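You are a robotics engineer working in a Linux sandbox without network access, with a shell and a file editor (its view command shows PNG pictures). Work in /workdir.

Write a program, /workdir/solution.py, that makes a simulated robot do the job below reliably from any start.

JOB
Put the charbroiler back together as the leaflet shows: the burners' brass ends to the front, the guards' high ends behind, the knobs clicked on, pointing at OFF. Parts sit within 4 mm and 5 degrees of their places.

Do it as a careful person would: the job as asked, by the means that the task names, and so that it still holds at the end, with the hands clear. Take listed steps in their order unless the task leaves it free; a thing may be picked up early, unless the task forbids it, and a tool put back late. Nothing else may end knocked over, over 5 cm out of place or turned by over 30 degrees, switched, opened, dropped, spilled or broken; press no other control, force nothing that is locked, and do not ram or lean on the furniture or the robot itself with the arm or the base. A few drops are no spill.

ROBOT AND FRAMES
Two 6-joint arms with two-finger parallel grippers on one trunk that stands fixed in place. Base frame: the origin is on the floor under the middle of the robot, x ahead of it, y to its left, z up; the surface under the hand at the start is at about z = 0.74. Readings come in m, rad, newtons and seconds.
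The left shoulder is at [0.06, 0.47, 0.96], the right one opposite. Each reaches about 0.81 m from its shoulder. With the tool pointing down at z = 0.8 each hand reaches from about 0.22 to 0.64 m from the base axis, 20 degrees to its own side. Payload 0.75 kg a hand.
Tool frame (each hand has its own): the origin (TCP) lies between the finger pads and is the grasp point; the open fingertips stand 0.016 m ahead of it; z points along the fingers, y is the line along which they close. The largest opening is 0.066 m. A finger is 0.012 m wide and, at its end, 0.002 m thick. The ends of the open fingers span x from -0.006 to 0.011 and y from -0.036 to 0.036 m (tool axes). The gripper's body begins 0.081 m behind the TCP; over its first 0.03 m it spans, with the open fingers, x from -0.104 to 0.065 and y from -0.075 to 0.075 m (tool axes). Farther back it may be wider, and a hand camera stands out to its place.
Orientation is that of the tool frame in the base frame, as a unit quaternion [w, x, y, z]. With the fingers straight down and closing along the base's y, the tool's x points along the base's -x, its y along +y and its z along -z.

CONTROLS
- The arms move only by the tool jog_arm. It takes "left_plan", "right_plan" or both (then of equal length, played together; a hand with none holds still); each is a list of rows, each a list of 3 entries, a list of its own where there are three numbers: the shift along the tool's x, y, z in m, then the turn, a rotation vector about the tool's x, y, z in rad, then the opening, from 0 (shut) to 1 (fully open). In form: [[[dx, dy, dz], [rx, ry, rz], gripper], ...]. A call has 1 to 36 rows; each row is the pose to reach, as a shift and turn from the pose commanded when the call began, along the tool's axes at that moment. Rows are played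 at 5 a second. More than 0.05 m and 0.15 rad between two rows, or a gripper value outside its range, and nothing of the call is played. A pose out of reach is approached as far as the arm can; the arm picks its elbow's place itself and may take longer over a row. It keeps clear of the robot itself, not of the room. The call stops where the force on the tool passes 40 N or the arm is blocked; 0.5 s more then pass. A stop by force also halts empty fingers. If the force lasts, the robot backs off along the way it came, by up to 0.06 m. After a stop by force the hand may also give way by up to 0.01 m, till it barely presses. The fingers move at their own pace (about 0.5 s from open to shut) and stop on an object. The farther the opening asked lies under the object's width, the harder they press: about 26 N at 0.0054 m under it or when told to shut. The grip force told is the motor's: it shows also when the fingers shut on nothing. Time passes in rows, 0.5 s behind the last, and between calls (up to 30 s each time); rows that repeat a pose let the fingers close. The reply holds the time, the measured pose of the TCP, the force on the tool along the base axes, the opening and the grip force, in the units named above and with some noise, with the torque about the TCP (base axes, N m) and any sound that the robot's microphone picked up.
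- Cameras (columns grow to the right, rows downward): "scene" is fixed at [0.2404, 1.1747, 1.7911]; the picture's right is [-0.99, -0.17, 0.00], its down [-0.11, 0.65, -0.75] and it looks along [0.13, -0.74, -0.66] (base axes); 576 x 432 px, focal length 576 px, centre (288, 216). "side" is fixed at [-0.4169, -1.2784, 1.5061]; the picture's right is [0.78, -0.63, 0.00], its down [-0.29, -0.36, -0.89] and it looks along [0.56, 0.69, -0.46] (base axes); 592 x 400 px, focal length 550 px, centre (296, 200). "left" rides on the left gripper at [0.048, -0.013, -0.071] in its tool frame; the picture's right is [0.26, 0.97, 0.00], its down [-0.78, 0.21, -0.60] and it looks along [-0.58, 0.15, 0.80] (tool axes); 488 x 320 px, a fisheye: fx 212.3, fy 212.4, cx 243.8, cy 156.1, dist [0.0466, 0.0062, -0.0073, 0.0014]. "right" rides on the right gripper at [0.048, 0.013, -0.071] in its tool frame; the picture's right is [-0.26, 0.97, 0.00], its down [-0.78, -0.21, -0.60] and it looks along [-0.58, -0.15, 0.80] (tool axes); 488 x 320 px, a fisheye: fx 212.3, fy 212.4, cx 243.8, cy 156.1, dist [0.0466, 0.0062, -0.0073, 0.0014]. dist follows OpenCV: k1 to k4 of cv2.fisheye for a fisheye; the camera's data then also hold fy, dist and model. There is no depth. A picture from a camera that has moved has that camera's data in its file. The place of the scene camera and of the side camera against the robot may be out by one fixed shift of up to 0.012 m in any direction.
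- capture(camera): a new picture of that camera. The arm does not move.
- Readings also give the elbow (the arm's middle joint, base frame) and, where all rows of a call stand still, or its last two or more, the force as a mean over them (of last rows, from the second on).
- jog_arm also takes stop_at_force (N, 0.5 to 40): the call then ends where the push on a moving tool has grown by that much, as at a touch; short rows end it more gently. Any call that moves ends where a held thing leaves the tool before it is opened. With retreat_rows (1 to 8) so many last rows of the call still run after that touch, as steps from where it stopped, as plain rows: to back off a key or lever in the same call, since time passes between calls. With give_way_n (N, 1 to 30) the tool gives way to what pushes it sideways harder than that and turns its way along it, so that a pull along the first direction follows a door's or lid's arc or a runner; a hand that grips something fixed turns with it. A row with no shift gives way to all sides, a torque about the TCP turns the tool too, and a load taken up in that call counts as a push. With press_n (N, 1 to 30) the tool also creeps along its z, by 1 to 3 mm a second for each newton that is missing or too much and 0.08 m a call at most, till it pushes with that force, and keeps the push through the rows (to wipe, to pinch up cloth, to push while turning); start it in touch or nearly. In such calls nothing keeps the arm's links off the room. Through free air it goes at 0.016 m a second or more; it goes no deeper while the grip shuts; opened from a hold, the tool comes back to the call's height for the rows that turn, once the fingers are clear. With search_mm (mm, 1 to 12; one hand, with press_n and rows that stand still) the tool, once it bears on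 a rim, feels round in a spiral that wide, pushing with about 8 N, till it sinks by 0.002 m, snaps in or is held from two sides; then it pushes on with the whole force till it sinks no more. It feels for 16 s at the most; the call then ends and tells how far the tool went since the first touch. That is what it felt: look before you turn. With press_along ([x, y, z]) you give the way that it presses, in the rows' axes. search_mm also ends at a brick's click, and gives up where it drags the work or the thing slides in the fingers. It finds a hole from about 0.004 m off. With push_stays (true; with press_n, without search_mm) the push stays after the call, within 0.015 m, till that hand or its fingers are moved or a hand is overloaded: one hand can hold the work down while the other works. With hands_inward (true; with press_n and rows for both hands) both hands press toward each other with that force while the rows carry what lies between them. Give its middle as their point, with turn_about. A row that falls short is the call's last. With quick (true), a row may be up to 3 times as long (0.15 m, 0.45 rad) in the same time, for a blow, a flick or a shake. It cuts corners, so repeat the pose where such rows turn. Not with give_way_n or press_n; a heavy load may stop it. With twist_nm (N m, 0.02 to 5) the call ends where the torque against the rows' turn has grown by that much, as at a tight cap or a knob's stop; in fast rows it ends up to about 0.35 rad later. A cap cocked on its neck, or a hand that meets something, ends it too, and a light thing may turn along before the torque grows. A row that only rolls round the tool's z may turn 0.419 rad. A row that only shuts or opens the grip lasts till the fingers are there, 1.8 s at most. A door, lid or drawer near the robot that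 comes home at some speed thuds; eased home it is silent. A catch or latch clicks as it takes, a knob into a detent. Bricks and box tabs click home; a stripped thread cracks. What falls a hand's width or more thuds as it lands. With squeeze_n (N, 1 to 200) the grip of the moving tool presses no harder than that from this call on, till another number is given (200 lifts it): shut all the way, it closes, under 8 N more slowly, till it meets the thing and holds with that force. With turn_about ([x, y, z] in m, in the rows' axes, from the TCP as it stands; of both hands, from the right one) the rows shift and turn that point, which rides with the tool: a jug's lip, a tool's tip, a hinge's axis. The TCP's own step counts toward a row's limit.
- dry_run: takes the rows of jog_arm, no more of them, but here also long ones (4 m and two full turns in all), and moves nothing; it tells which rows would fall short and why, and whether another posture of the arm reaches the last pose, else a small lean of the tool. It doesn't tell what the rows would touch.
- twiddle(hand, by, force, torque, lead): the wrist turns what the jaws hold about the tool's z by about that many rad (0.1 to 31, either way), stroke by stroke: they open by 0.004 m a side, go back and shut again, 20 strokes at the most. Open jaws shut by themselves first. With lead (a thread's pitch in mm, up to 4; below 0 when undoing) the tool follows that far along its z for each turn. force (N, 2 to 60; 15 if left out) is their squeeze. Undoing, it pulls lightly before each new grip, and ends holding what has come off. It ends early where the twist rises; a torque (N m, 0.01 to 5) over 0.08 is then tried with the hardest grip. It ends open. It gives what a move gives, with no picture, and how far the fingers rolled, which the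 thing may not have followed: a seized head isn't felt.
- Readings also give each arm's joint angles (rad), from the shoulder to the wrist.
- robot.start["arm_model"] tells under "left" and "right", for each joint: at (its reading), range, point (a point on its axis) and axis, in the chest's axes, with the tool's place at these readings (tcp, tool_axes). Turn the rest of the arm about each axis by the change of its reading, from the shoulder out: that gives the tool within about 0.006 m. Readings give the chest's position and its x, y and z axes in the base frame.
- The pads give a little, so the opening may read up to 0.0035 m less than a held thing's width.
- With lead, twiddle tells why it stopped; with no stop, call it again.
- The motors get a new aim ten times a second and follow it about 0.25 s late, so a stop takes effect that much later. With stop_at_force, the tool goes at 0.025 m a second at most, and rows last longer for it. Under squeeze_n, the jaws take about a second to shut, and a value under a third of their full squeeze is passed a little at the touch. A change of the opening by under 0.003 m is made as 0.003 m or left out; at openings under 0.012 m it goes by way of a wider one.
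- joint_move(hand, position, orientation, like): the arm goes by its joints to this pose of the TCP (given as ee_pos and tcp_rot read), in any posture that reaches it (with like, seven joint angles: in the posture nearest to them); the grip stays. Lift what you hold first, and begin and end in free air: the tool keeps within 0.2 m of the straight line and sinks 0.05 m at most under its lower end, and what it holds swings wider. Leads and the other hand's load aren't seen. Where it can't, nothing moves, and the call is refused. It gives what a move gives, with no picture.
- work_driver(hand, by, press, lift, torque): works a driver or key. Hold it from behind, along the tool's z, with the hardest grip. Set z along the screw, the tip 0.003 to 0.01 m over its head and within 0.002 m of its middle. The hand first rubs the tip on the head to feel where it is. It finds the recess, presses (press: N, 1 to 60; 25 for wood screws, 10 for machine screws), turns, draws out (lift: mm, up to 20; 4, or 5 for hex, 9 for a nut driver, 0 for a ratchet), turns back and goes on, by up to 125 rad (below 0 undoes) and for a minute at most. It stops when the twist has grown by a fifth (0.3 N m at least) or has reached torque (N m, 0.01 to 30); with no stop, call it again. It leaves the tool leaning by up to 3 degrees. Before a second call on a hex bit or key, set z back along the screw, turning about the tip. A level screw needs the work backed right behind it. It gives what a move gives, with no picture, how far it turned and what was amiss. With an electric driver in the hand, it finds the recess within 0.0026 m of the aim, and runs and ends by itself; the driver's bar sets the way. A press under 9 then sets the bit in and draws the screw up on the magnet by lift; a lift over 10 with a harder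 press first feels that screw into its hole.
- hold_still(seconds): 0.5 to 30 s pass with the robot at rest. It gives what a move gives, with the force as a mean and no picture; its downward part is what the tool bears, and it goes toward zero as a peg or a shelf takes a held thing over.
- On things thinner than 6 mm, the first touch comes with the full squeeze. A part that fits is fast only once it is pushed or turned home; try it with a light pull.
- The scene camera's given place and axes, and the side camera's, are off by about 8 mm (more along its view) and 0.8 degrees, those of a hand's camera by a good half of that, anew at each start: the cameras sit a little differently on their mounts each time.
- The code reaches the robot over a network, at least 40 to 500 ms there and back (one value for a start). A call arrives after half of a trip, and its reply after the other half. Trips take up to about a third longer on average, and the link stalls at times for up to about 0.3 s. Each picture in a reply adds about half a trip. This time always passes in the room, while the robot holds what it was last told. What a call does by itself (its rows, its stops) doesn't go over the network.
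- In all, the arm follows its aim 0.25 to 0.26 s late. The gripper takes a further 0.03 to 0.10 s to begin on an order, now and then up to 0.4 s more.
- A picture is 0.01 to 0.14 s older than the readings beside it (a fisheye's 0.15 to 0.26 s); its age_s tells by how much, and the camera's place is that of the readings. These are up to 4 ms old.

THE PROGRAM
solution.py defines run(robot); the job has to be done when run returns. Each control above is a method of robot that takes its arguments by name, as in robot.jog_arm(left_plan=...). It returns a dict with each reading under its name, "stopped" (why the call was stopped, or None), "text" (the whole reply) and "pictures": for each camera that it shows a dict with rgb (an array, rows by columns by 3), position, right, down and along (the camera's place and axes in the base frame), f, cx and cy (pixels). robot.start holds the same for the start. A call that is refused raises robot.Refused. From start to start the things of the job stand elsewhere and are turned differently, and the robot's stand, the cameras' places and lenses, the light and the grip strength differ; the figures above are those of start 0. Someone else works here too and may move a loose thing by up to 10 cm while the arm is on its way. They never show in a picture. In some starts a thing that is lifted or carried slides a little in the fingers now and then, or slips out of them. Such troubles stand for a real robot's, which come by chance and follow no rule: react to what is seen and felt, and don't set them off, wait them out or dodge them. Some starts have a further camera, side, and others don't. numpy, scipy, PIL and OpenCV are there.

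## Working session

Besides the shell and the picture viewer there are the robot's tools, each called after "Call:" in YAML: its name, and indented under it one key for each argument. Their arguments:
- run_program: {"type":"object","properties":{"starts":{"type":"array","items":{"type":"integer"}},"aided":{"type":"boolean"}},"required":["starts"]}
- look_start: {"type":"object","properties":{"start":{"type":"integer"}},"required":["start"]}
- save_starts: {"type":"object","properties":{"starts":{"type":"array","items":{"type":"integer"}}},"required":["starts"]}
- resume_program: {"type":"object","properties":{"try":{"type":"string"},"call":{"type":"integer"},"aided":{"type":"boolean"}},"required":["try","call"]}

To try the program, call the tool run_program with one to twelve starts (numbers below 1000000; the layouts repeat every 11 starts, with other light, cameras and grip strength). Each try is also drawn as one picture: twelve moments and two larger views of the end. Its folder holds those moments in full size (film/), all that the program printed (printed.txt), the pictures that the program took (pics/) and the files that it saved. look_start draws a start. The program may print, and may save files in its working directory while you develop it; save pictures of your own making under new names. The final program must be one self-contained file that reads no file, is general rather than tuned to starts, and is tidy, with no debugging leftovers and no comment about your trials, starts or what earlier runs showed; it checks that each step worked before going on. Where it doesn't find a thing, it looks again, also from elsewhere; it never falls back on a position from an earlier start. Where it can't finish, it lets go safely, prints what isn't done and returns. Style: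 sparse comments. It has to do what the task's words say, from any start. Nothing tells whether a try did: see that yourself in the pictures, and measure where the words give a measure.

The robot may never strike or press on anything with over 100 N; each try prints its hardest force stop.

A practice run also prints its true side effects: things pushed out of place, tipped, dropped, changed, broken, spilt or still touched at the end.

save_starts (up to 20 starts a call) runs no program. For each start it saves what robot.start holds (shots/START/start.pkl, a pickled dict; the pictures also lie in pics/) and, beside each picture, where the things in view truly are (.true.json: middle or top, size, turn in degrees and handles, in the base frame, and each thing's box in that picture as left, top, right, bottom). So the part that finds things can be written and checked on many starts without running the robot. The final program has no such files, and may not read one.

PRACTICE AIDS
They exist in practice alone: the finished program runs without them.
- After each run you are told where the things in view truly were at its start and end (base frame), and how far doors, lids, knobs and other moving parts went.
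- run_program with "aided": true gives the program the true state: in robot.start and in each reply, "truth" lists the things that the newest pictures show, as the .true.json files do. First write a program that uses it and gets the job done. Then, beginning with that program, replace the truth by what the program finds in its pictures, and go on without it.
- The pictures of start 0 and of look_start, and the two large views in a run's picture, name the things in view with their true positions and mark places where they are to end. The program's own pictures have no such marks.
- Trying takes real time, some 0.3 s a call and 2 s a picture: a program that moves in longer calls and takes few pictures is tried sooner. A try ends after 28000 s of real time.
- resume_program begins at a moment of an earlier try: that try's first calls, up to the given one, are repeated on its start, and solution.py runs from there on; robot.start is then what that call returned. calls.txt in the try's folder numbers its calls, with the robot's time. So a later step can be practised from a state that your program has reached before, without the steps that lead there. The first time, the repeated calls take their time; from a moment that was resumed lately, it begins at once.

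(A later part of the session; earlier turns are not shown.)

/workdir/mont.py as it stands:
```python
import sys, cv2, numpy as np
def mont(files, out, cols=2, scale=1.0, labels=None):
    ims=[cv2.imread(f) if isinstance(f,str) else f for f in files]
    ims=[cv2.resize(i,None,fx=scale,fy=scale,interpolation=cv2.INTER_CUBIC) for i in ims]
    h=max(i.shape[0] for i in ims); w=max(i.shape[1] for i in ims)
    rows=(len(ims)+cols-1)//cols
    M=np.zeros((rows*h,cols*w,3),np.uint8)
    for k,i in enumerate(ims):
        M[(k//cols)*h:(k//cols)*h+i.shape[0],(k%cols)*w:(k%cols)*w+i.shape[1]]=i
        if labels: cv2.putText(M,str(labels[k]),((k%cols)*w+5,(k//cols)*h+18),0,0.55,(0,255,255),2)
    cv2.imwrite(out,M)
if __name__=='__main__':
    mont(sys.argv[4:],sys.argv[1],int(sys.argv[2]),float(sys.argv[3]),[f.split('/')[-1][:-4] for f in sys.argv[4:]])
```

View /workdir/view/a.png

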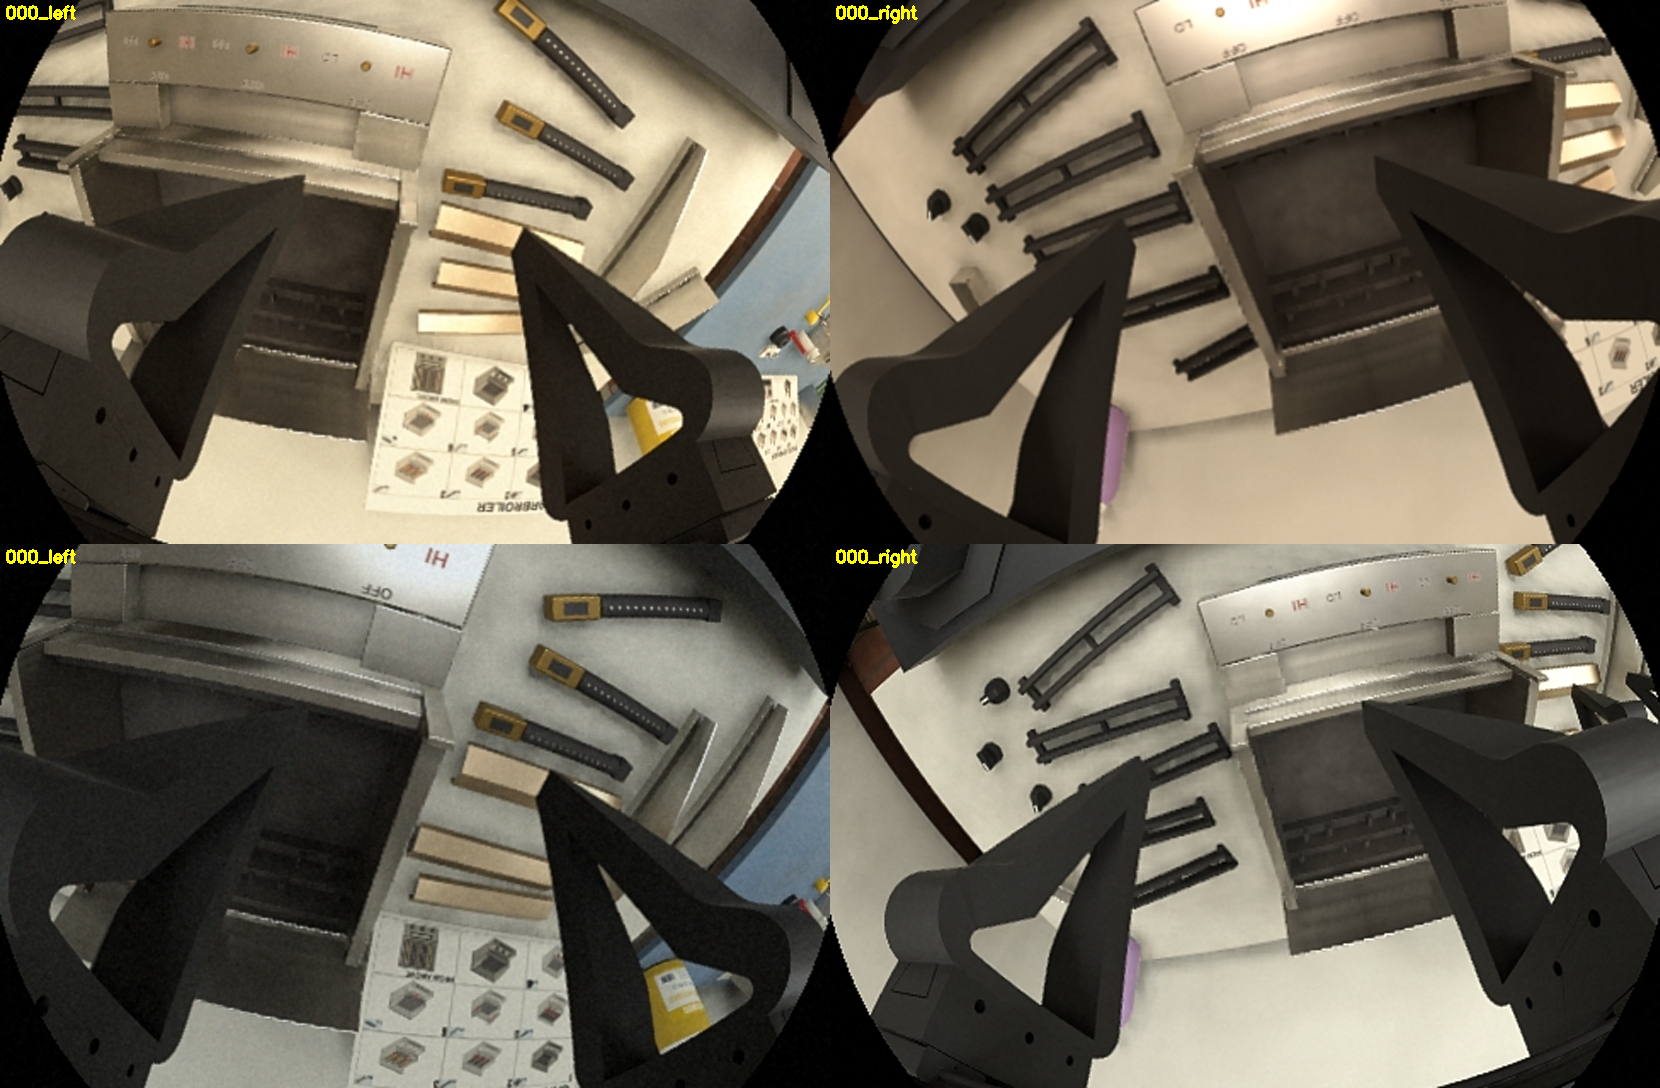

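View /workdir/view/b.png

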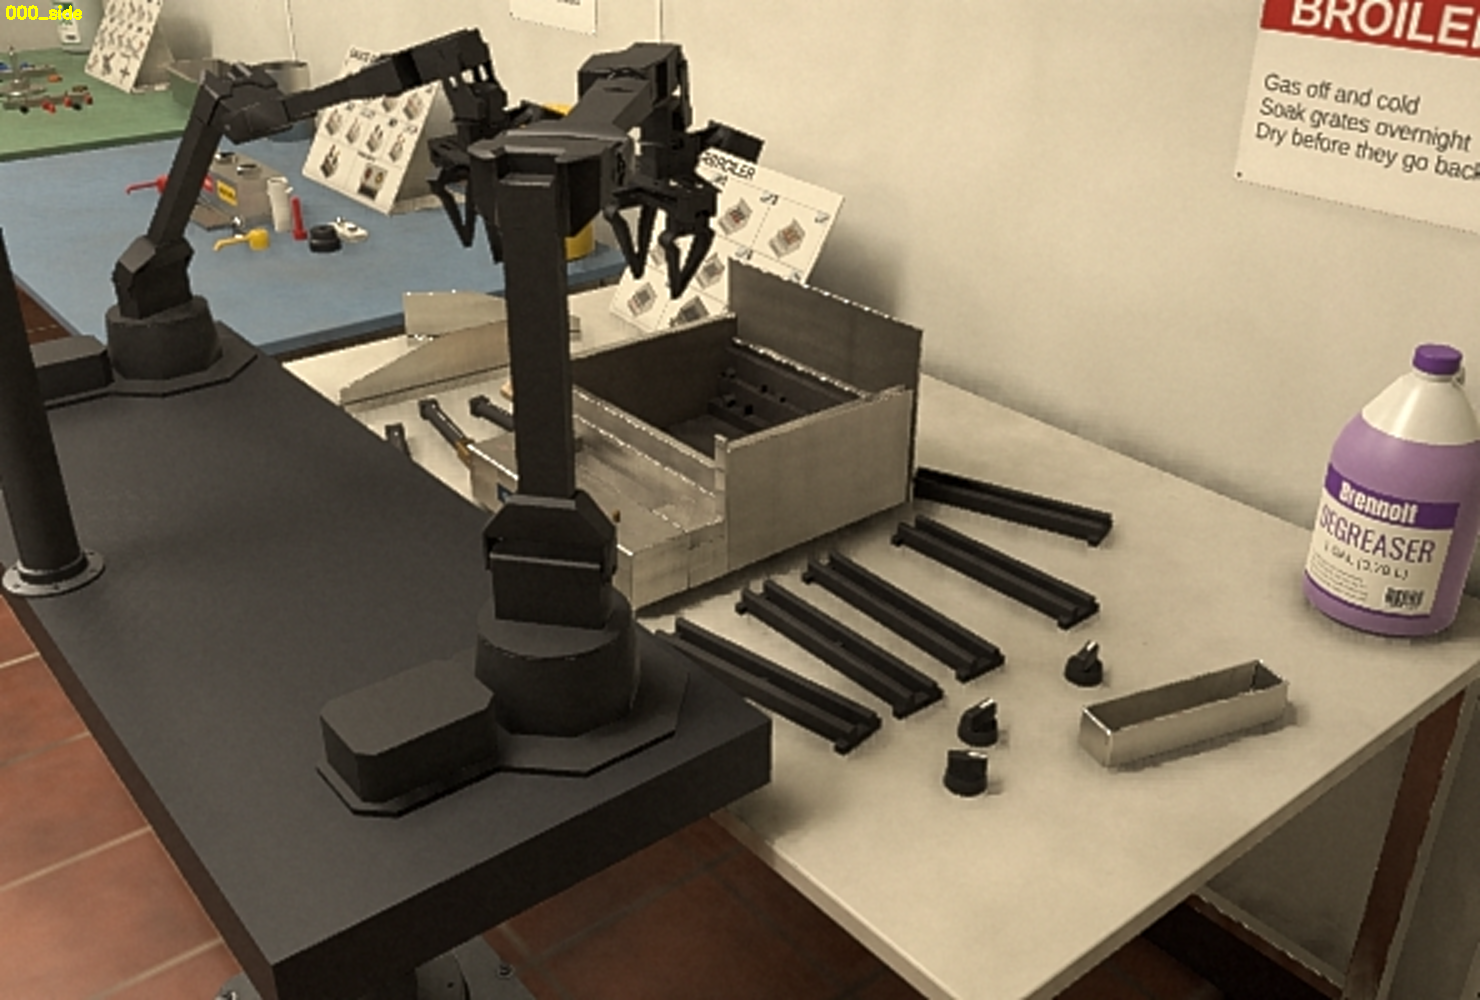

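View /workdir/view/c.png

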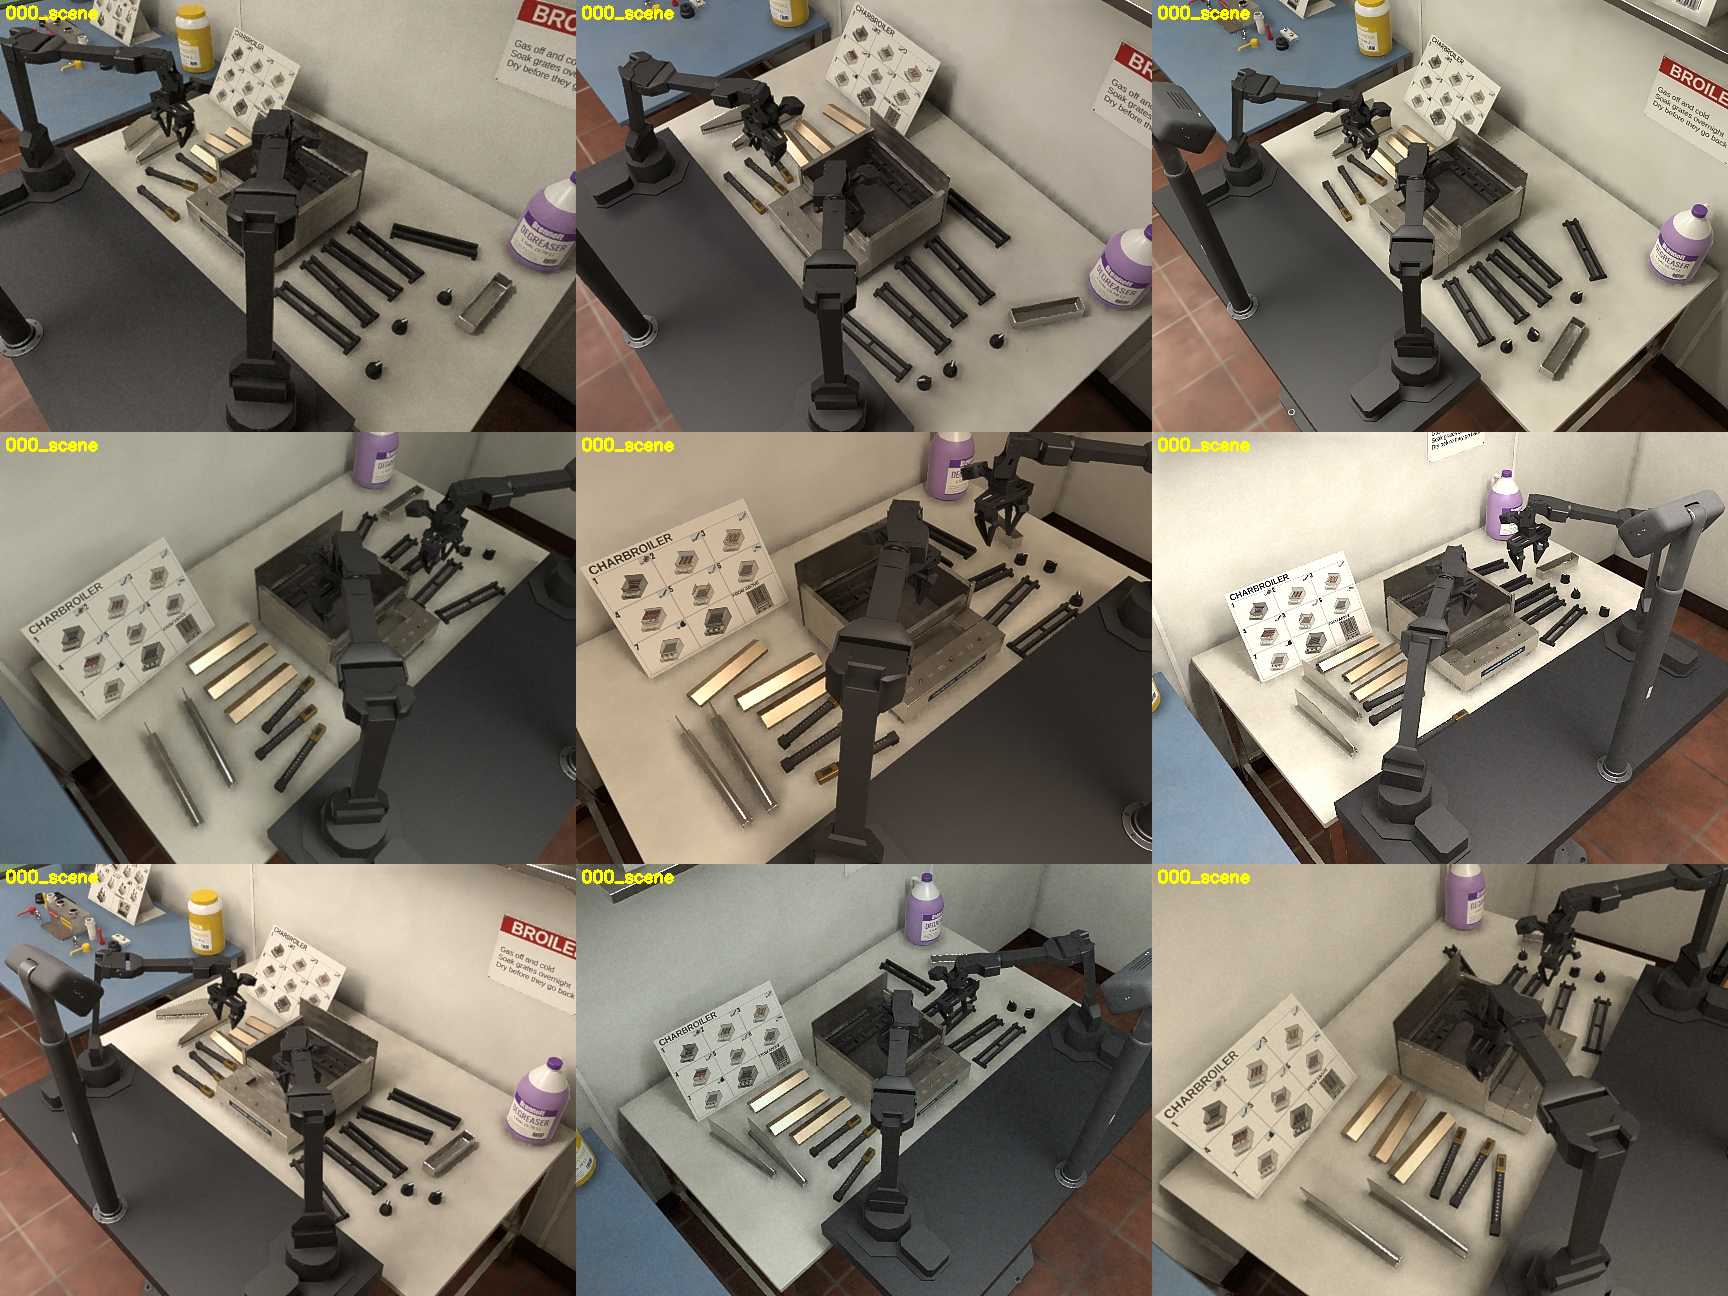

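```bash
cd /workdir; mkdir -p dev; cat > dev/xlib.py <<'E'
import numpy as np, pickle, cv2, time
from scipy.spatial.transform import Rotation as Rot
np.set_printoptions(precision=4, suppress=True, linewidth=160)
DOWN = np.diag([-1., 1., -1.])
def q2R(q): return Rot.from_quat([q[1], q[2], q[3], q[0]]).as_matrix()
def R2q(R):
    q = Rot.from_matrix(R).as_quat(); return [float(q[3]), float(q[0]), float(q[1]), float(q[2])]
def rv(v): return Rot.from_rotvec(v).as_matrix()
def Rz(a): return rv([0, 0, np.radians(a)])
def Ry(a): return rv([0, np.radians(a), 0])
def Rx(a): return rv([np.radians(a), 0, 0])
def down(yaw=0, pitch=0): return Rz(yaw) @ Ry(-pitch) @ DOWN
class X:
    def __init__(s, robot):
        s.r = robot; s.last = robot.start; s.log = []
        s.cmd = {h: (np.array(robot.start[h+'_ee_pos']), q2R(robot.start[h+'_tcp_rot'])) for h in ('left', 'right')}
        s.g = {'left': 1., 'right': 1.}
    def pose(s, h): return np.array(s.last[h+'_ee_pos']), q2R(s.last[h+'_tcp_rot'])
    def go(s, h, p=None, R=None, g=None, step=0.04, rstep=0.12, hold=0, **kw):
        p0, R0 = s.cmd[h]
        p = p0 if p is None else np.array(p, float); R = R0 if R is None else R
        if g is not None: s.g[h] = g
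        d = R0.T @ (p-p0); w = Rot.from_matrix(R0.T @ R).as_rotvec()
        n = max(1, int(np.ceil(max(np.linalg.norm(d)/step, np.linalg.norm(w)/rstep))))
        rows = [[list(map(float, d*k/n)), list(map(float, w*k/n)), s.g[h]] for k in list(range(1, n+1))+[n]*hold]
        s.last = s.r.jog_arm(**{h+'_plan': rows}, **kw)
        s.cmd[h] = (p, R)
        pm, Rm = s.pose(h)
        print(h, 't=%.1f' % s.last['time_s'], 'cmd', p, 'err mm', (pm-p)*1e3, 'deg', np.degrees(Rot.from_matrix(Rm @ R.T).as_rotvec()), 'F', s.last[h+'_wrist_force'], 'w', s.last[h+'_gripper_width'], s.last['stopped'], list(s.last.get('pictures', {})))
        s.log.append(('go', h, p, R, s.last))
        return s.last
    def cap(s, c, tag=''):
        r = s.r.capture(camera=c); s.log.append(('cap', c, tag, None, r)); return r
    def save(s): pickle.dump((s.r.start, s.log), open('log.pkl', 'wb'))
E
cat > dev/e1.py <<'E'
def run(robot):
    x = X(robot)
    for t in robot.start.get('truth', []): print(t)
    print([k for k in robot.start])
    print(dir(robot))
    r = x.go('left', [0.45, 0.35, 1.05], down(0, 20), hold=2)
    print(r['text']); print([k for k in r])
    r = x.cap('left'); print(r['text']); print([k for k in r])
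    x.go('left', [0.60, 0.37, 1.0], down(0, 25), hold=2); x.cap('left')
    x.go('left', [0.68, 0.37, 0.98], down(0, 25), hold=2); x.cap('left')
    x.cap('scene'); x.cap('side')
    x.go('right', [0.40, -0.12, 1.05], down(0, 0), hold=2); x.cap('right')
    x.go('right', [0.45, -0.12, 1.0], down(0, -10), hold=2); x.cap('right')
    x.save()
E
cat dev/xlib.py dev/e1.py > solution.py
```

```text
(no output)
```

Call:
run_program:
  starts: [0]
  aided: true

```text
start 0: the program ran to its end; ended at 16 s after 12 calls; force stops 0; side effects: none; picture: runs/003_start0/film.png
truly, at the start (base frame, m): tube burner middle [0.237, 0.181, 0.752], turned -20.0 degrees; flame radiant middle [0.477, 0.206, 0.753], turned -3.0 degrees; tube burner middle [0.328, 0.224, 0.752], turned -9.0 degrees; flame radiant middle [0.56, 0.234, 0.753], turned 1.0 degrees; tube burner middle [0.406, 0.188, 0.752], turned 3.0 degrees; flame radiant middle [0.652, 0.234, 0.753], turned -169.0 degrees; cast iron grate middle [0.282, -0.463, 0.752], turned 10.0 degrees; cast iron grate middle [0.38, -0.46, 0.752], turned 0.0 degrees; cast iron grate middle [0.472, -0.457, 0.752], turned -2.0 degrees; cast iron grate middle [0.615, -0.456, 0.752], turned 2.0 degrees; cast iron grate middle [0.743, -0.365, 0.752], turned -160.0 degrees; splash guard middle [0.389, 0.393, 0.781], turned -93.0 degrees; splash guard middle [0.561, 0.514, 0.781], turned 57.0 degrees; grease trough middle [0.542, -0.752, 0.76], turned 164.0 degrees; gas knob middle [0.332, -0.68, 0.755], turned -136.0 degrees; gas knob middle [0.392, -0.64, 0.755], turned -90.0 degrees
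truly, at the end (base frame, m): tube burner middle [0.237, 0.181, 0.752], turned -20.0 degrees; flame radiant middle [0.477, 0.206, 0.753], turned -3.0 degrees; tube burner middle [0.328, 0.224, 0.752], turned -9.0 degrees; flame radiant middle [0.56, 0.234, 0.753], turned 1.0 degrees; tube burner middle [0.406, 0.188, 0.752], turned 3.0 degrees; flame radiant middle [0.652, 0.234, 0.753], turned -169.0 degrees; cast iron grate middle [0.282, -0.463, 0.752], turned 10.0 degrees; cast iron grate middle [0.38, -0.46, 0.752], turned 0.0 degrees; cast iron grate middle [0.472, -0.457, 0.752], turned -2.0 degrees; cast iron grate middle [0.615, -0.456, 0.752], turned 2.0 degrees; cast iron grate middle [0.743, -0.365, 0.752], turned -160.0 degrees; splash guard middle [0.389, 0.393, 0.781], turned -93.0 degrees; splash guard middle [0.561, 0.514, 0.781], turned 57.0 degrees; grease trough middle [0.542, -0.752, 0.76], turned 164.0 degrees; gas knob middle [0.332, -0.68, 0.755], turned -136.0 degrees; gas knob middle [0.392, -0.64, 0.755], turned -90.0 degrees
'truth', 'pictures', 'arm_model']
['Refused', '__class__', '__delattr__', '__dict__', '__dir__', '__doc__', '__eq__', '__firstlineno__', '__format__', '__ge__', '__getattr__', '__getattribute__', '__getstate__', '__gt__', '__hash__', '__init__', '__init_subclass__', '__le__', '__lt__', '__module__', '__ne__', '__new__', '__reduce__', '__reduce_ex__', '__repr__', '__setattr__', '__sizeof__', '__static_attributes__', '__str__', '__subclasshook__', '__weakref__', '_answer', '_n', 'start']
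left t=3.2 cmd [0.45 0.35 1.05] err mm [ 1.7 -0.6 -7.1] deg [-0.3584  1.4709  0.0532] F [8.6, -3.8, 3.0] w 0.066 None []
time_s: 3.2
left_ee_pos: [0.4517, 0.3494, 1.0429]
left_tcp_rot: [0.161, -0.001, 0.987, -0.003]
left_wrist_force: [8.6, -3.8, 3.0]
left_mean force: [9.17, -3.66, 2.3]
left_moment: [0.12, 0.18, 0.03]
left_gripper_width: 0.066
left_gripper_force: 0.0
left_joint angles: [0.347, -0.03, 0.0, 1.698, -0.11, 1.169, 0.377]
left_elbow: [0.1079, 0.453, 1.2619]
right_ee_pos: [0.3472, -0.2329, 1.0792]
right_tcp_rot: [-0.003, -0.001, 1.0, -0.003]
right_wrist_force: [1.4, -0.2, 1.2]
right_mean force: [0.41, 0.28, 1.06]
right_moment: [-0.06, 0.16, 0.0]
right_gripper_width: 0.066
right_gripper_force: 0.1
right_joint angles: [0.689, 0.054, 0.0, 1.442, 0.0, 1.658, 0.688]
right_elbow: [0.1179, -0.4218, 1.256]
left joints allow a turn about the tool's z of: [3.316, -2.618]
chest position: [-0.0001, 0.0, 0.96]
chest axes: [[1.0, 0.0, 0.0], [0.0, 1.0, 0.0], [0.0, 0.0, 1.0]]
['stopped', 'text', 'time_s', 'left_ee_pos', 'left_tcp_rot', 'left_wrist_force', 'left_mean force', 'left_moment', 'left_gripper_width', 'left_gripper_force', 'left_joint angles', 'left_elbow', 'right_ee_pos', 'right_tcp_rot', 'right_wrist_force', 'right_mean force', 'right_moment', 'right_gripper_width', 'right_gripper_force', 'right_joint angles', 'right_elbow', "left joints allow a turn about the tool's z of", 'chest position', 'chest axes', 'truth', 'pictures']
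taken
['stopped', 'text', 'taken', 'truth', 'pictures']
left t=6.0 cmd [0.6  0.37 1.  ] err mm [-4.6 -1.6 -1. ] deg [-1.0565  0.4023  0.0005] F [-11.1, 1.8, -1.1] w 0.066 None []
left t=8.5 cmd [0.68 0.37 0.98] err mm [-1.5 -1.2  0.1] deg [-1.032   0.0419 -0.1114] F [-11.9, 2.1, -2.3] w 0.066 None []
right t=12.5 cmd [ 0.4  -0.12  1.05] err mm [-0.3 -1.1  2.4] deg [ 0.     -0.1146  0.    ] F [-10.9, -11.2, -8.0] w 0.066 None []
right t=14.9 cmd [ 0.45 -0.12  1.  ] err mm [0.7 1.7 5.9] deg [ 0.5707 -0.939  -0.0499] F [-0.3, 0.8, 2.0] w 0.066 None []
```

```bash
cd /workdir; ls -R runs/003_start0; head -c 5000 runs/003_start0/printed.txt; cat runs/003_start0/calls.txt; cd runs/003_start0/pics; python3 /workdir/mont.py /workdir/view/a.png 2 1.8 $(ls *left.png *right.png | tail -5)
```

```text
runs/003_start0:
calls.txt
film
film.png
log.pkl
pics
printed.txt
solution.py

runs/003_start0/film:
00_0s.png
01_0s.png
02_6s.png
03_6s.png
04_6s.png
05_10s.png
06_10s.png
07_15s.png
08_15s.png
09_15s.png
10_16s.png
11_16s.png

runs/003_start0/pics:
000_left.json
000_left.png
000_right.json
000_right.png
000_scene.json
000_scene.png
000_side.json
000_side.png
002_left.json
002_left.png
005_left.json
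005_left.png
007_left.json
007_left.png
008_scene.json
008_scene.png
009_side.json
009_side.png
011_right.json
011_right.png
014_right.json
014_right.png
{'name': 'tube burner', 'centre': [0.237, 0.181, 0.752], 'size': [0.024, 0.2, 0.024], 'yaw': -20.0, 'tilt': 0, 'foot_top_z': [0.74, 0.764]}
{'name': 'flame radiant', 'centre': [0.477, 0.206, 0.753], 'size': [0.052, 0.222, 0.027], 'yaw': -3.0, 'tilt': 0, 'foot_top_z': [0.74, 0.767]}
{'name': 'tube burner', 'centre': [0.328, 0.224, 0.752], 'size': [0.024, 0.2, 0.024], 'yaw': -9.0, 'tilt': 0, 'foot_top_z': [0.74, 0.764]}
{'name': 'flame radiant', 'centre': [0.56, 0.234, 0.753], 'size': [0.052, 0.222, 0.027], 'yaw': 1.0, 'tilt': 0, 'foot_top_z': [0.74, 0.767]}
{'name': 'tube burner', 'centre': [0.406, 0.188, 0.752], 'size': [0.024, 0.2, 0.024], 'yaw': 3.0, 'tilt': 0, 'foot_top_z': [0.74, 0.764]}
{'name': 'flame radiant', 'centre': [0.652, 0.234, 0.753], 'size': [0.052, 0.222, 0.027], 'yaw': -169.0, 'tilt': 0, 'foot_top_z': [0.74, 0.767]}
{'name': 'cast iron grate', 'centre': [0.282, -0.463, 0.752], 'size': [0.058, 0.244, 0.024], 'yaw': 10.0, 'tilt': 0, 'foot_top_z': [0.74, 0.764]}
{'name': 'cast iron grate', 'centre': [0.38, -0.46, 0.752], 'size': [0.058, 0.244, 0.024], 'yaw': 0.0, 'tilt': 0, 'foot_top_z': [0.74, 0.764]}
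{'name': 'cast iron grate', 'centre': [0.472, -0.457, 0.752], 'size': [0.058, 0.244, 0.024], 'yaw': -2.0, 'tilt': 0, 'foot_top_z': [0.74, 0.764]}
{'name': 'cast iron grate', 'centre': [0.615, -0.456, 0.752], 'size': [0.058, 0.244, 0.024], 'yaw': 2.0, 'tilt': 0, 'foot_top_z': [0.74, 0.764]}
{'name': 'cast iron grate', 'centre': [0.743, -0.365, 0.752], 'size': [0.058, 0.244, 0.024], 'yaw': -160.0, 'tilt': 0, 'foot_top_z': [0.74, 0.764]}
{'name': 'splash guard', 'centre': [0.389, 0.393, 0.781], 'size': [0.024, 0.267, 0.082], 'yaw': -93.0, 'tilt': 0, 'foot_top_z': [0.74, 0.822]}
{'name': 'splash guard', 'centre': [0.561, 0.514, 0.781], 'size': [0.024, 0.267, 0.082], 'yaw': 57.0, 'tilt': 0, 'foot_top_z': [0.74, 0.822]}
{'name': 'grease trough', 'centre': [0.542, -0.752, 0.76], 'size': [0.2, 0.044, 0.04], 'yaw': 164.0, 'tilt': 0, 'foot_top_z': [0.74, 0.78]}
{'name': 'gas knob', 'centre': [0.332, -0.68, 0.755], 'size': [0.037, 0.037, 0.031], 'yaw': -136.0, 'tilt': 0, 'foot_top_z': [0.74, 0.771]}
{'name': 'gas knob', 'centre': [0.392, -0.64, 0.755], 'size': [0.037, 0.037, 0.031], 'yaw': -90.0, 'tilt': 0, 'foot_top_z': [0.74, 0.771]}
['stopped', 'text', 'time_s', 'left_ee_pos', 'left_tcp_rot', 'left_wrist_force', 'left_moment', 'left_gripper_width', 'left_gripper_force', 'left_joint angles', 'left_elbow', 'right_ee_pos', 'right_tcp_rot', 'right_wrist_force', 'right_moment', 'right_gripper_width', 'right_gripper_force', 'right_joint angles', 'right_elbow', 'chest position', 'chest axes', 'truth', 'pictures', 'arm_model']
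['Refused', '__class__', '__delattr__', '__dict__', '__dir__', '__doc__', '__eq__', '__firstlineno__', '__format__', '__ge__', '__getattr__', '__getattribute__', '__getstate__', '__gt__', '__hash__', '__init__', '__init_subclass__', '__le__', '__lt__', '__module__', '__ne__', '__new__', '__reduce__', '__reduce_ex__', '__repr__', '__setattr__', '__sizeof__', '__static_attributes__', '__str__', '__subclasshook__', '__weakref__', '_answer', '_n', 'start']
left t=3.2 cmd [0.45 0.35 1.05] err mm [ 1.7 -0.6 -7.1] deg [-0.3584  1.4709  0.0532] F [8.6, -3.8, 3.0] w 0.066 None []
time_s: 3.2
left_ee_pos: [0.4517, 0.3494, 1.0429]
left_tcp_rot: [0.161, -0.001, 0.987, -0.003]
left_wrist_force: [8.6, -3.8, 3.0]
left_mean force: [9.17, -3.66, 2.3]
left_moment: [0.12, 0.18, 0.03]
left_gripper_width: 0.066
left_gripper_force: 0.0
left_joint angles: [0.347, -0.03, 0.0, 1.698, -0.11, 1.169, 0.377]
left_elbow: [0.1079, 0.453, 1.2619]
right_ee_pos: [0.3472, -0.2329, 1.0792]
right_tcp_rot: [-0.003, -0.001, 1.0, -0.003]
right_wrist_force: [1.4, -0.2, 1.2]
right_mean force: [0.41, 0.28, 1.06]
right_moment: [-0.06, 0.16, 0.0]
right_gripper_width: 0.066
right_gripper_force: 0.1
right_joint angles: [0.689, 0.054, 0.0, 1.442, 0.0, 1.658, 0.688]
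right_elbow: [0.1179, -0.4218, 1.256]
left joints allow a turn about the tool's z of: [3.316, -2.618]
chest position: [-0.0001, 0.0, 0.96]
chest axes: [[1.0, 0.0, 0.0], [0.0, 1.0, 0.0], [0.0, 0.0, 1.0]]
['stopped', 'text', 'time_s', 'left_ee_pos', 'left_tcp_rot', 'left_wrist_force', 'left_mean force', 'left_moment', 'left_gripper_width', 'left_gripper_force', 'left_joint angles', 'left_elbow', 'right_ee_pos', 'right_tcp_rot', 'right_wrist_force', 'right_mean force', 'right_moment', 'right_gripper_width', 'right_gripper_force', 'right_joint angles', 'right_elbow', "left joints allow a turn about the tool's z of", 'chest position', 'chest axes', 'truth', 'pictures']
taken
['stopped', 'text', 'taken', 'truth', 'pictures']
left t=6.0 cmd [0.6  0.37 1.  ] err mm [-4.6 -1.6 -1. ] deg [-1.0565  0.4023  0.0005] F [-11.1, 1.8, -1.1] w 0.066 None []
left t=8.5 cmd [0.68 0.37 0.98] err mm [-1.5 -1.2  0.1] deg [-1.032   0.0419 -0.1114] F [-11.9, 2.1, -2.3] w 0.066 None []
right t=12.5 cmd [ 0.4  -0.12  1.05] err mm [-0.3 -1.1  2.4] deg [ 0.     -0.1146  0.    ] F [-10.9, -11.2, -8.0] w1 3.2 s jog_arm
2 3.6 s capture
3 6.0 s jog_arm
4 6.4 s capture
5 8.5 s jog_arm
6 8.9 s capture
7 9.6 s capture
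8 10.2 s capture
9 12.5 s jog_arm
10 12.9 s capture
11 14.9 s jog_arm
12 15.4 s capture
```

View /workdir/runs/003_start0/film.png

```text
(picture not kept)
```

View /workdir/view/a.png

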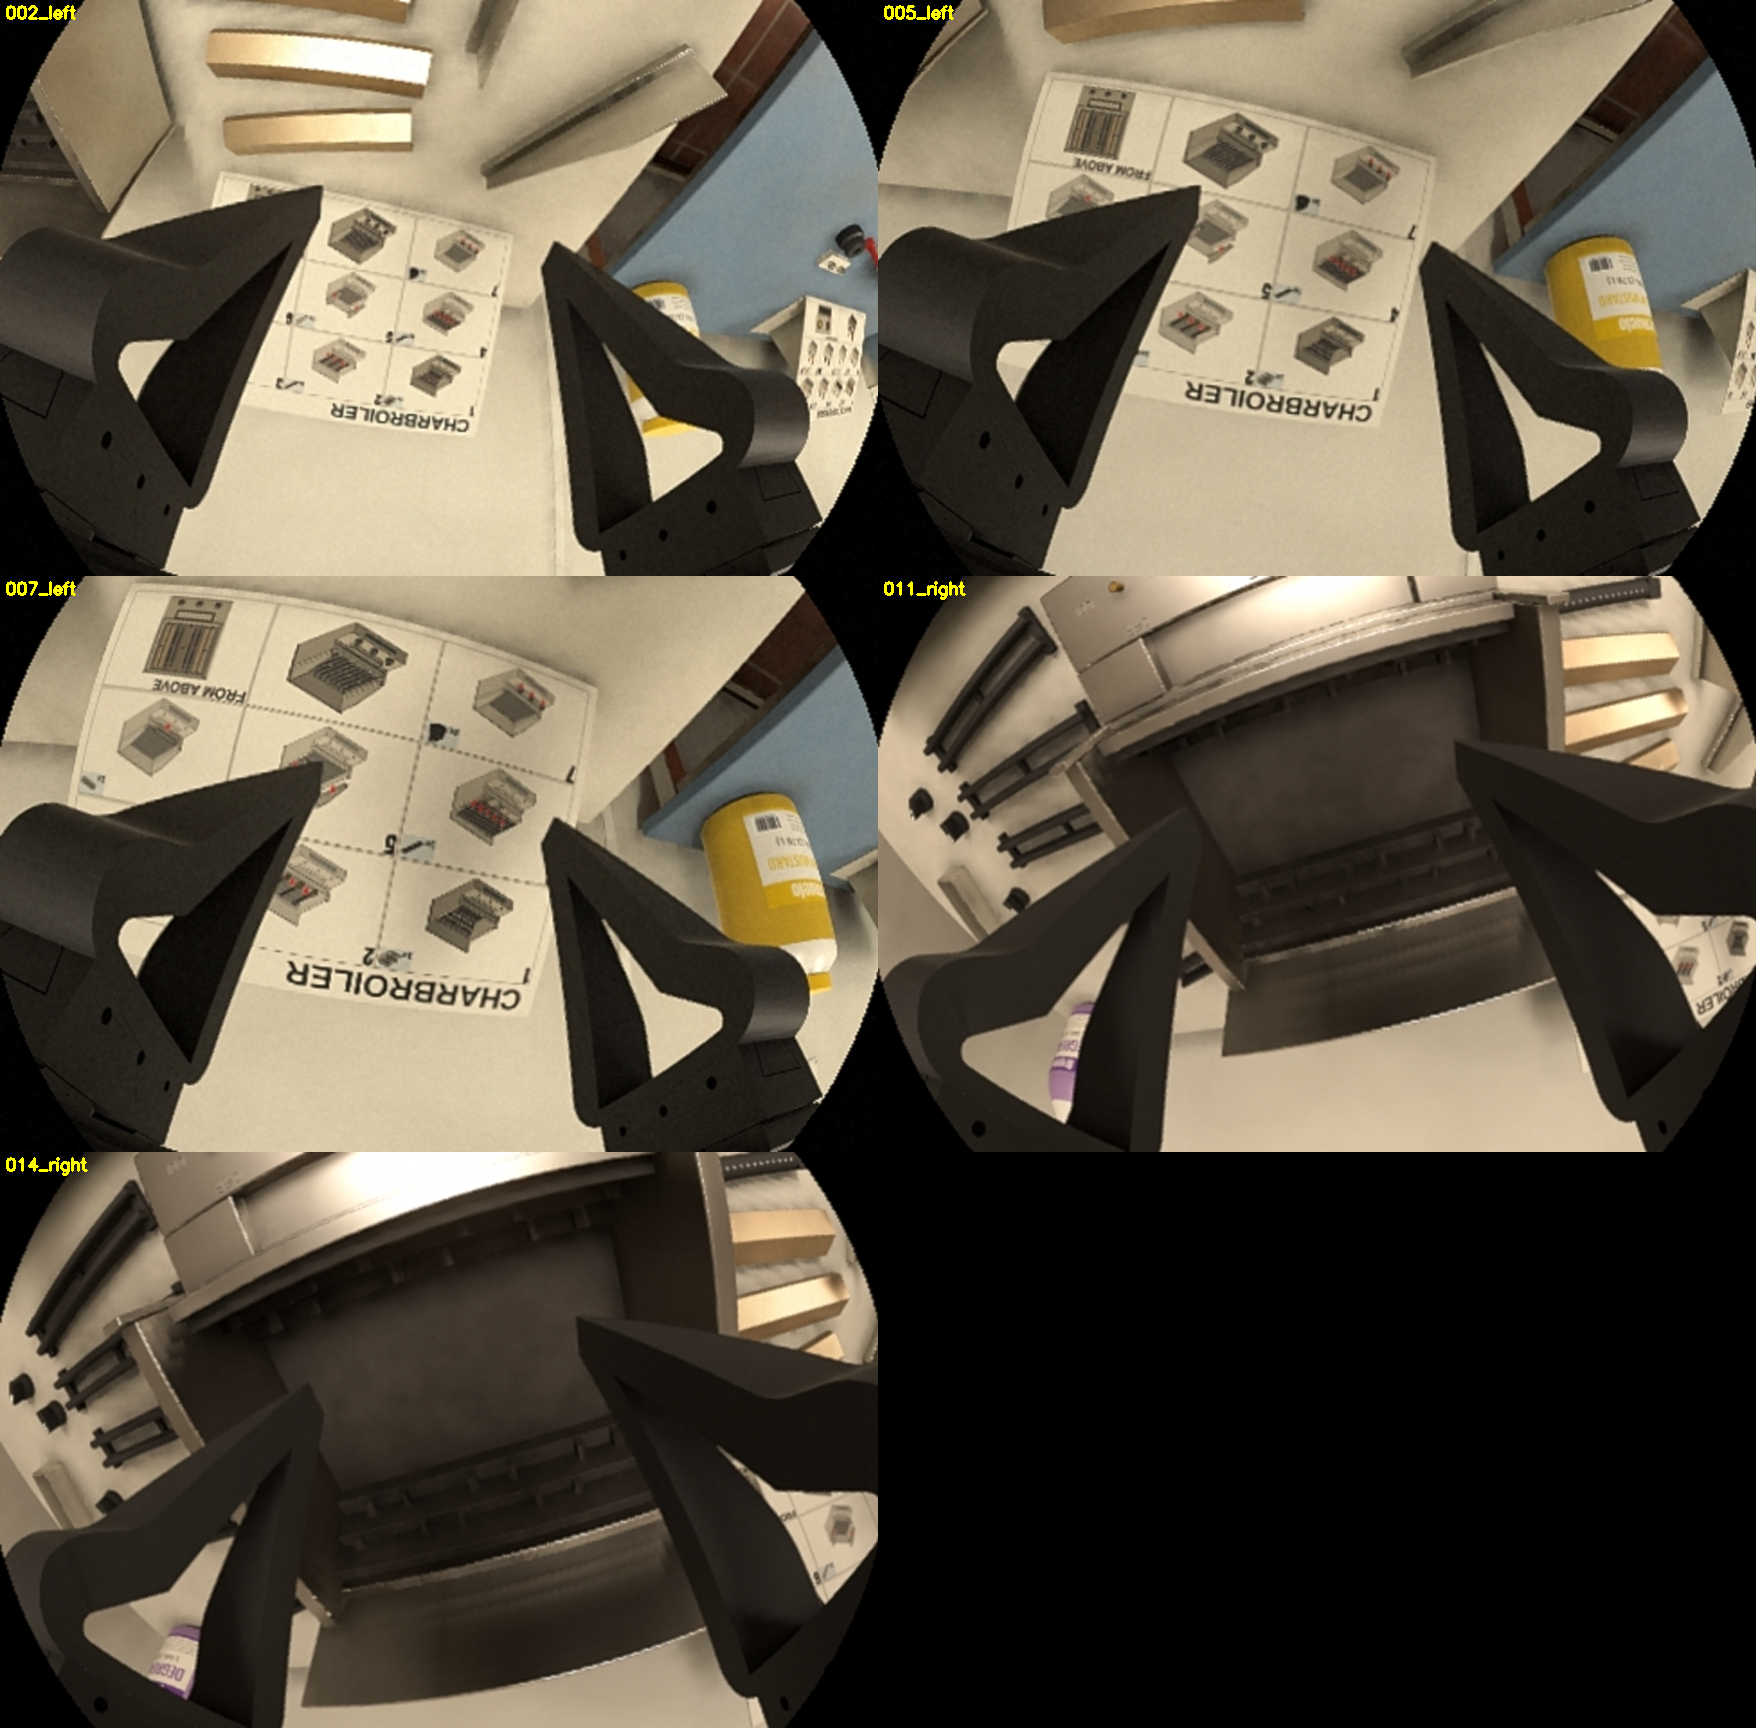

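```bash
cd /workdir; cat > cam.py <<'E'
import numpy as np, json, cv2
np.set_printoptions(precision=4, suppress=True, linewidth=160)
def load(f):
    d=json.load(open(f[:-4]+'.json')); d['rgb']=cv2.imread(f)[...,::-1]; return d
def RT(c):
    R=np.array([c['right'],c['down'],c['along']]).T
    u,s,v=np.linalg.svd(R); return u@v,np.array(c['position'])
def ray(c,uv):
    R,t=RT(c); x=(uv[0]-c['cx'])/c['f']; y=(uv[1]-c['cy'])/c.get('fy',c['f'])
    if 'dist' in c:
        x,y=cv2.fisheye.undistortPoints(np.array([[[x,y]]]),np.eye(3),np.array(c['dist']))[0,0]
    d=R@np.array([x,y,1.]); return t,d/np.linalg.norm(d)
def onz(c,uv,z):
    t,d=ray(c,uv); return t+d*(z-t[2])/d[2]
def tri(*rs):
    A=sum(np.eye(3)-np.outer(d,d) for t,d in rs); b=sum((np.eye(3)-np.outer(d,d))@t for t,d in rs)
    p=np.linalg.solve(A,b); return p,[round(float(np.linalg.norm(np.cross(p-t,d))),4) for t,d in rs]
E
python3 - <<'E'
from cam import *
a=load('shots/0/pics/000_scene.png'); b=load('shots/0/pics/000_side.png')
k=lambda u,v:(u/2.5,v/2.5)
print('leaflet bottom',onz(a,k(260,862),.74),onz(a,k(455,548),.74))
print('leaflet top right',tri(ray(a,k(278,322)),ray(b,k(844,195))))
print('back top R',tri(ray(a,k(603,192)),ray(b,k(921,330))))
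print('back top L',tri(ray(a,k(519,356)),ray(b,k(729,258))))
print('side front R',tri(ray(a,k(835,272)),ray(b,k(722,450))))
print('body bottom left',onz(a,k(538,522),.74),onz(a,k(790,552),.74),onz(a,k(905,565),.74))
print('body bottom right',onz(b,k(914,498),.74),onz(b,k(730,570),.74),onz(b,k(640,608),.74))
print('stand corner',tri(ray(a,k(1345,228)),ray(b,k(275,962))))
print('table',onz(a,k(0,950),.74),onz(a,k(480,135),.74),onz(b,k(985,1000),.74),onz(b,k(1480,670),.74))
print('bottle',onz(a,k(530,175),.74),onz(b,k(1385,610),.74))
E
```

```text
leaflet bottom [0.7713 0.4828 0.74  ] [0.7294 0.0501 0.74  ]
leaflet top right (array([0.8623, 0.0712, 1.0254]), [0.006, 0.006])
back top R (array([ 0.6284, -0.3054,  0.9919]), [0.0054, 0.0054])
back top L (array([0.6334, 0.0354, 0.9892]), [0.0053, 0.0053])
side front R (array([ 0.3551, -0.2975,  0.9218]), [0.0011, 0.0011])
body bottom left [ 0.6507 -0.0083  0.74  ] [ 0.3641 -0.0056  0.74  ] [ 0.2378 -0.0056  0.74  ]
body bottom right [ 0.6899 -0.2495  0.74  ] [ 0.4055 -0.2449  0.74  ] [ 0.2815 -0.2475  0.74  ]
stand corner (array([-0.2624, -0.6129,  0.869 ]), [0.0145, 0.0145])
table [0.9497 0.6038 0.74  ] [ 1.0013 -0.9414  0.74  ] [ 0.1655 -0.8371  0.74  ] [ 0.8565 -0.8618  0.74  ]
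bottle [ 0.8831 -0.819   0.74  ] [ 0.8904 -0.7456  0.74  ]
```

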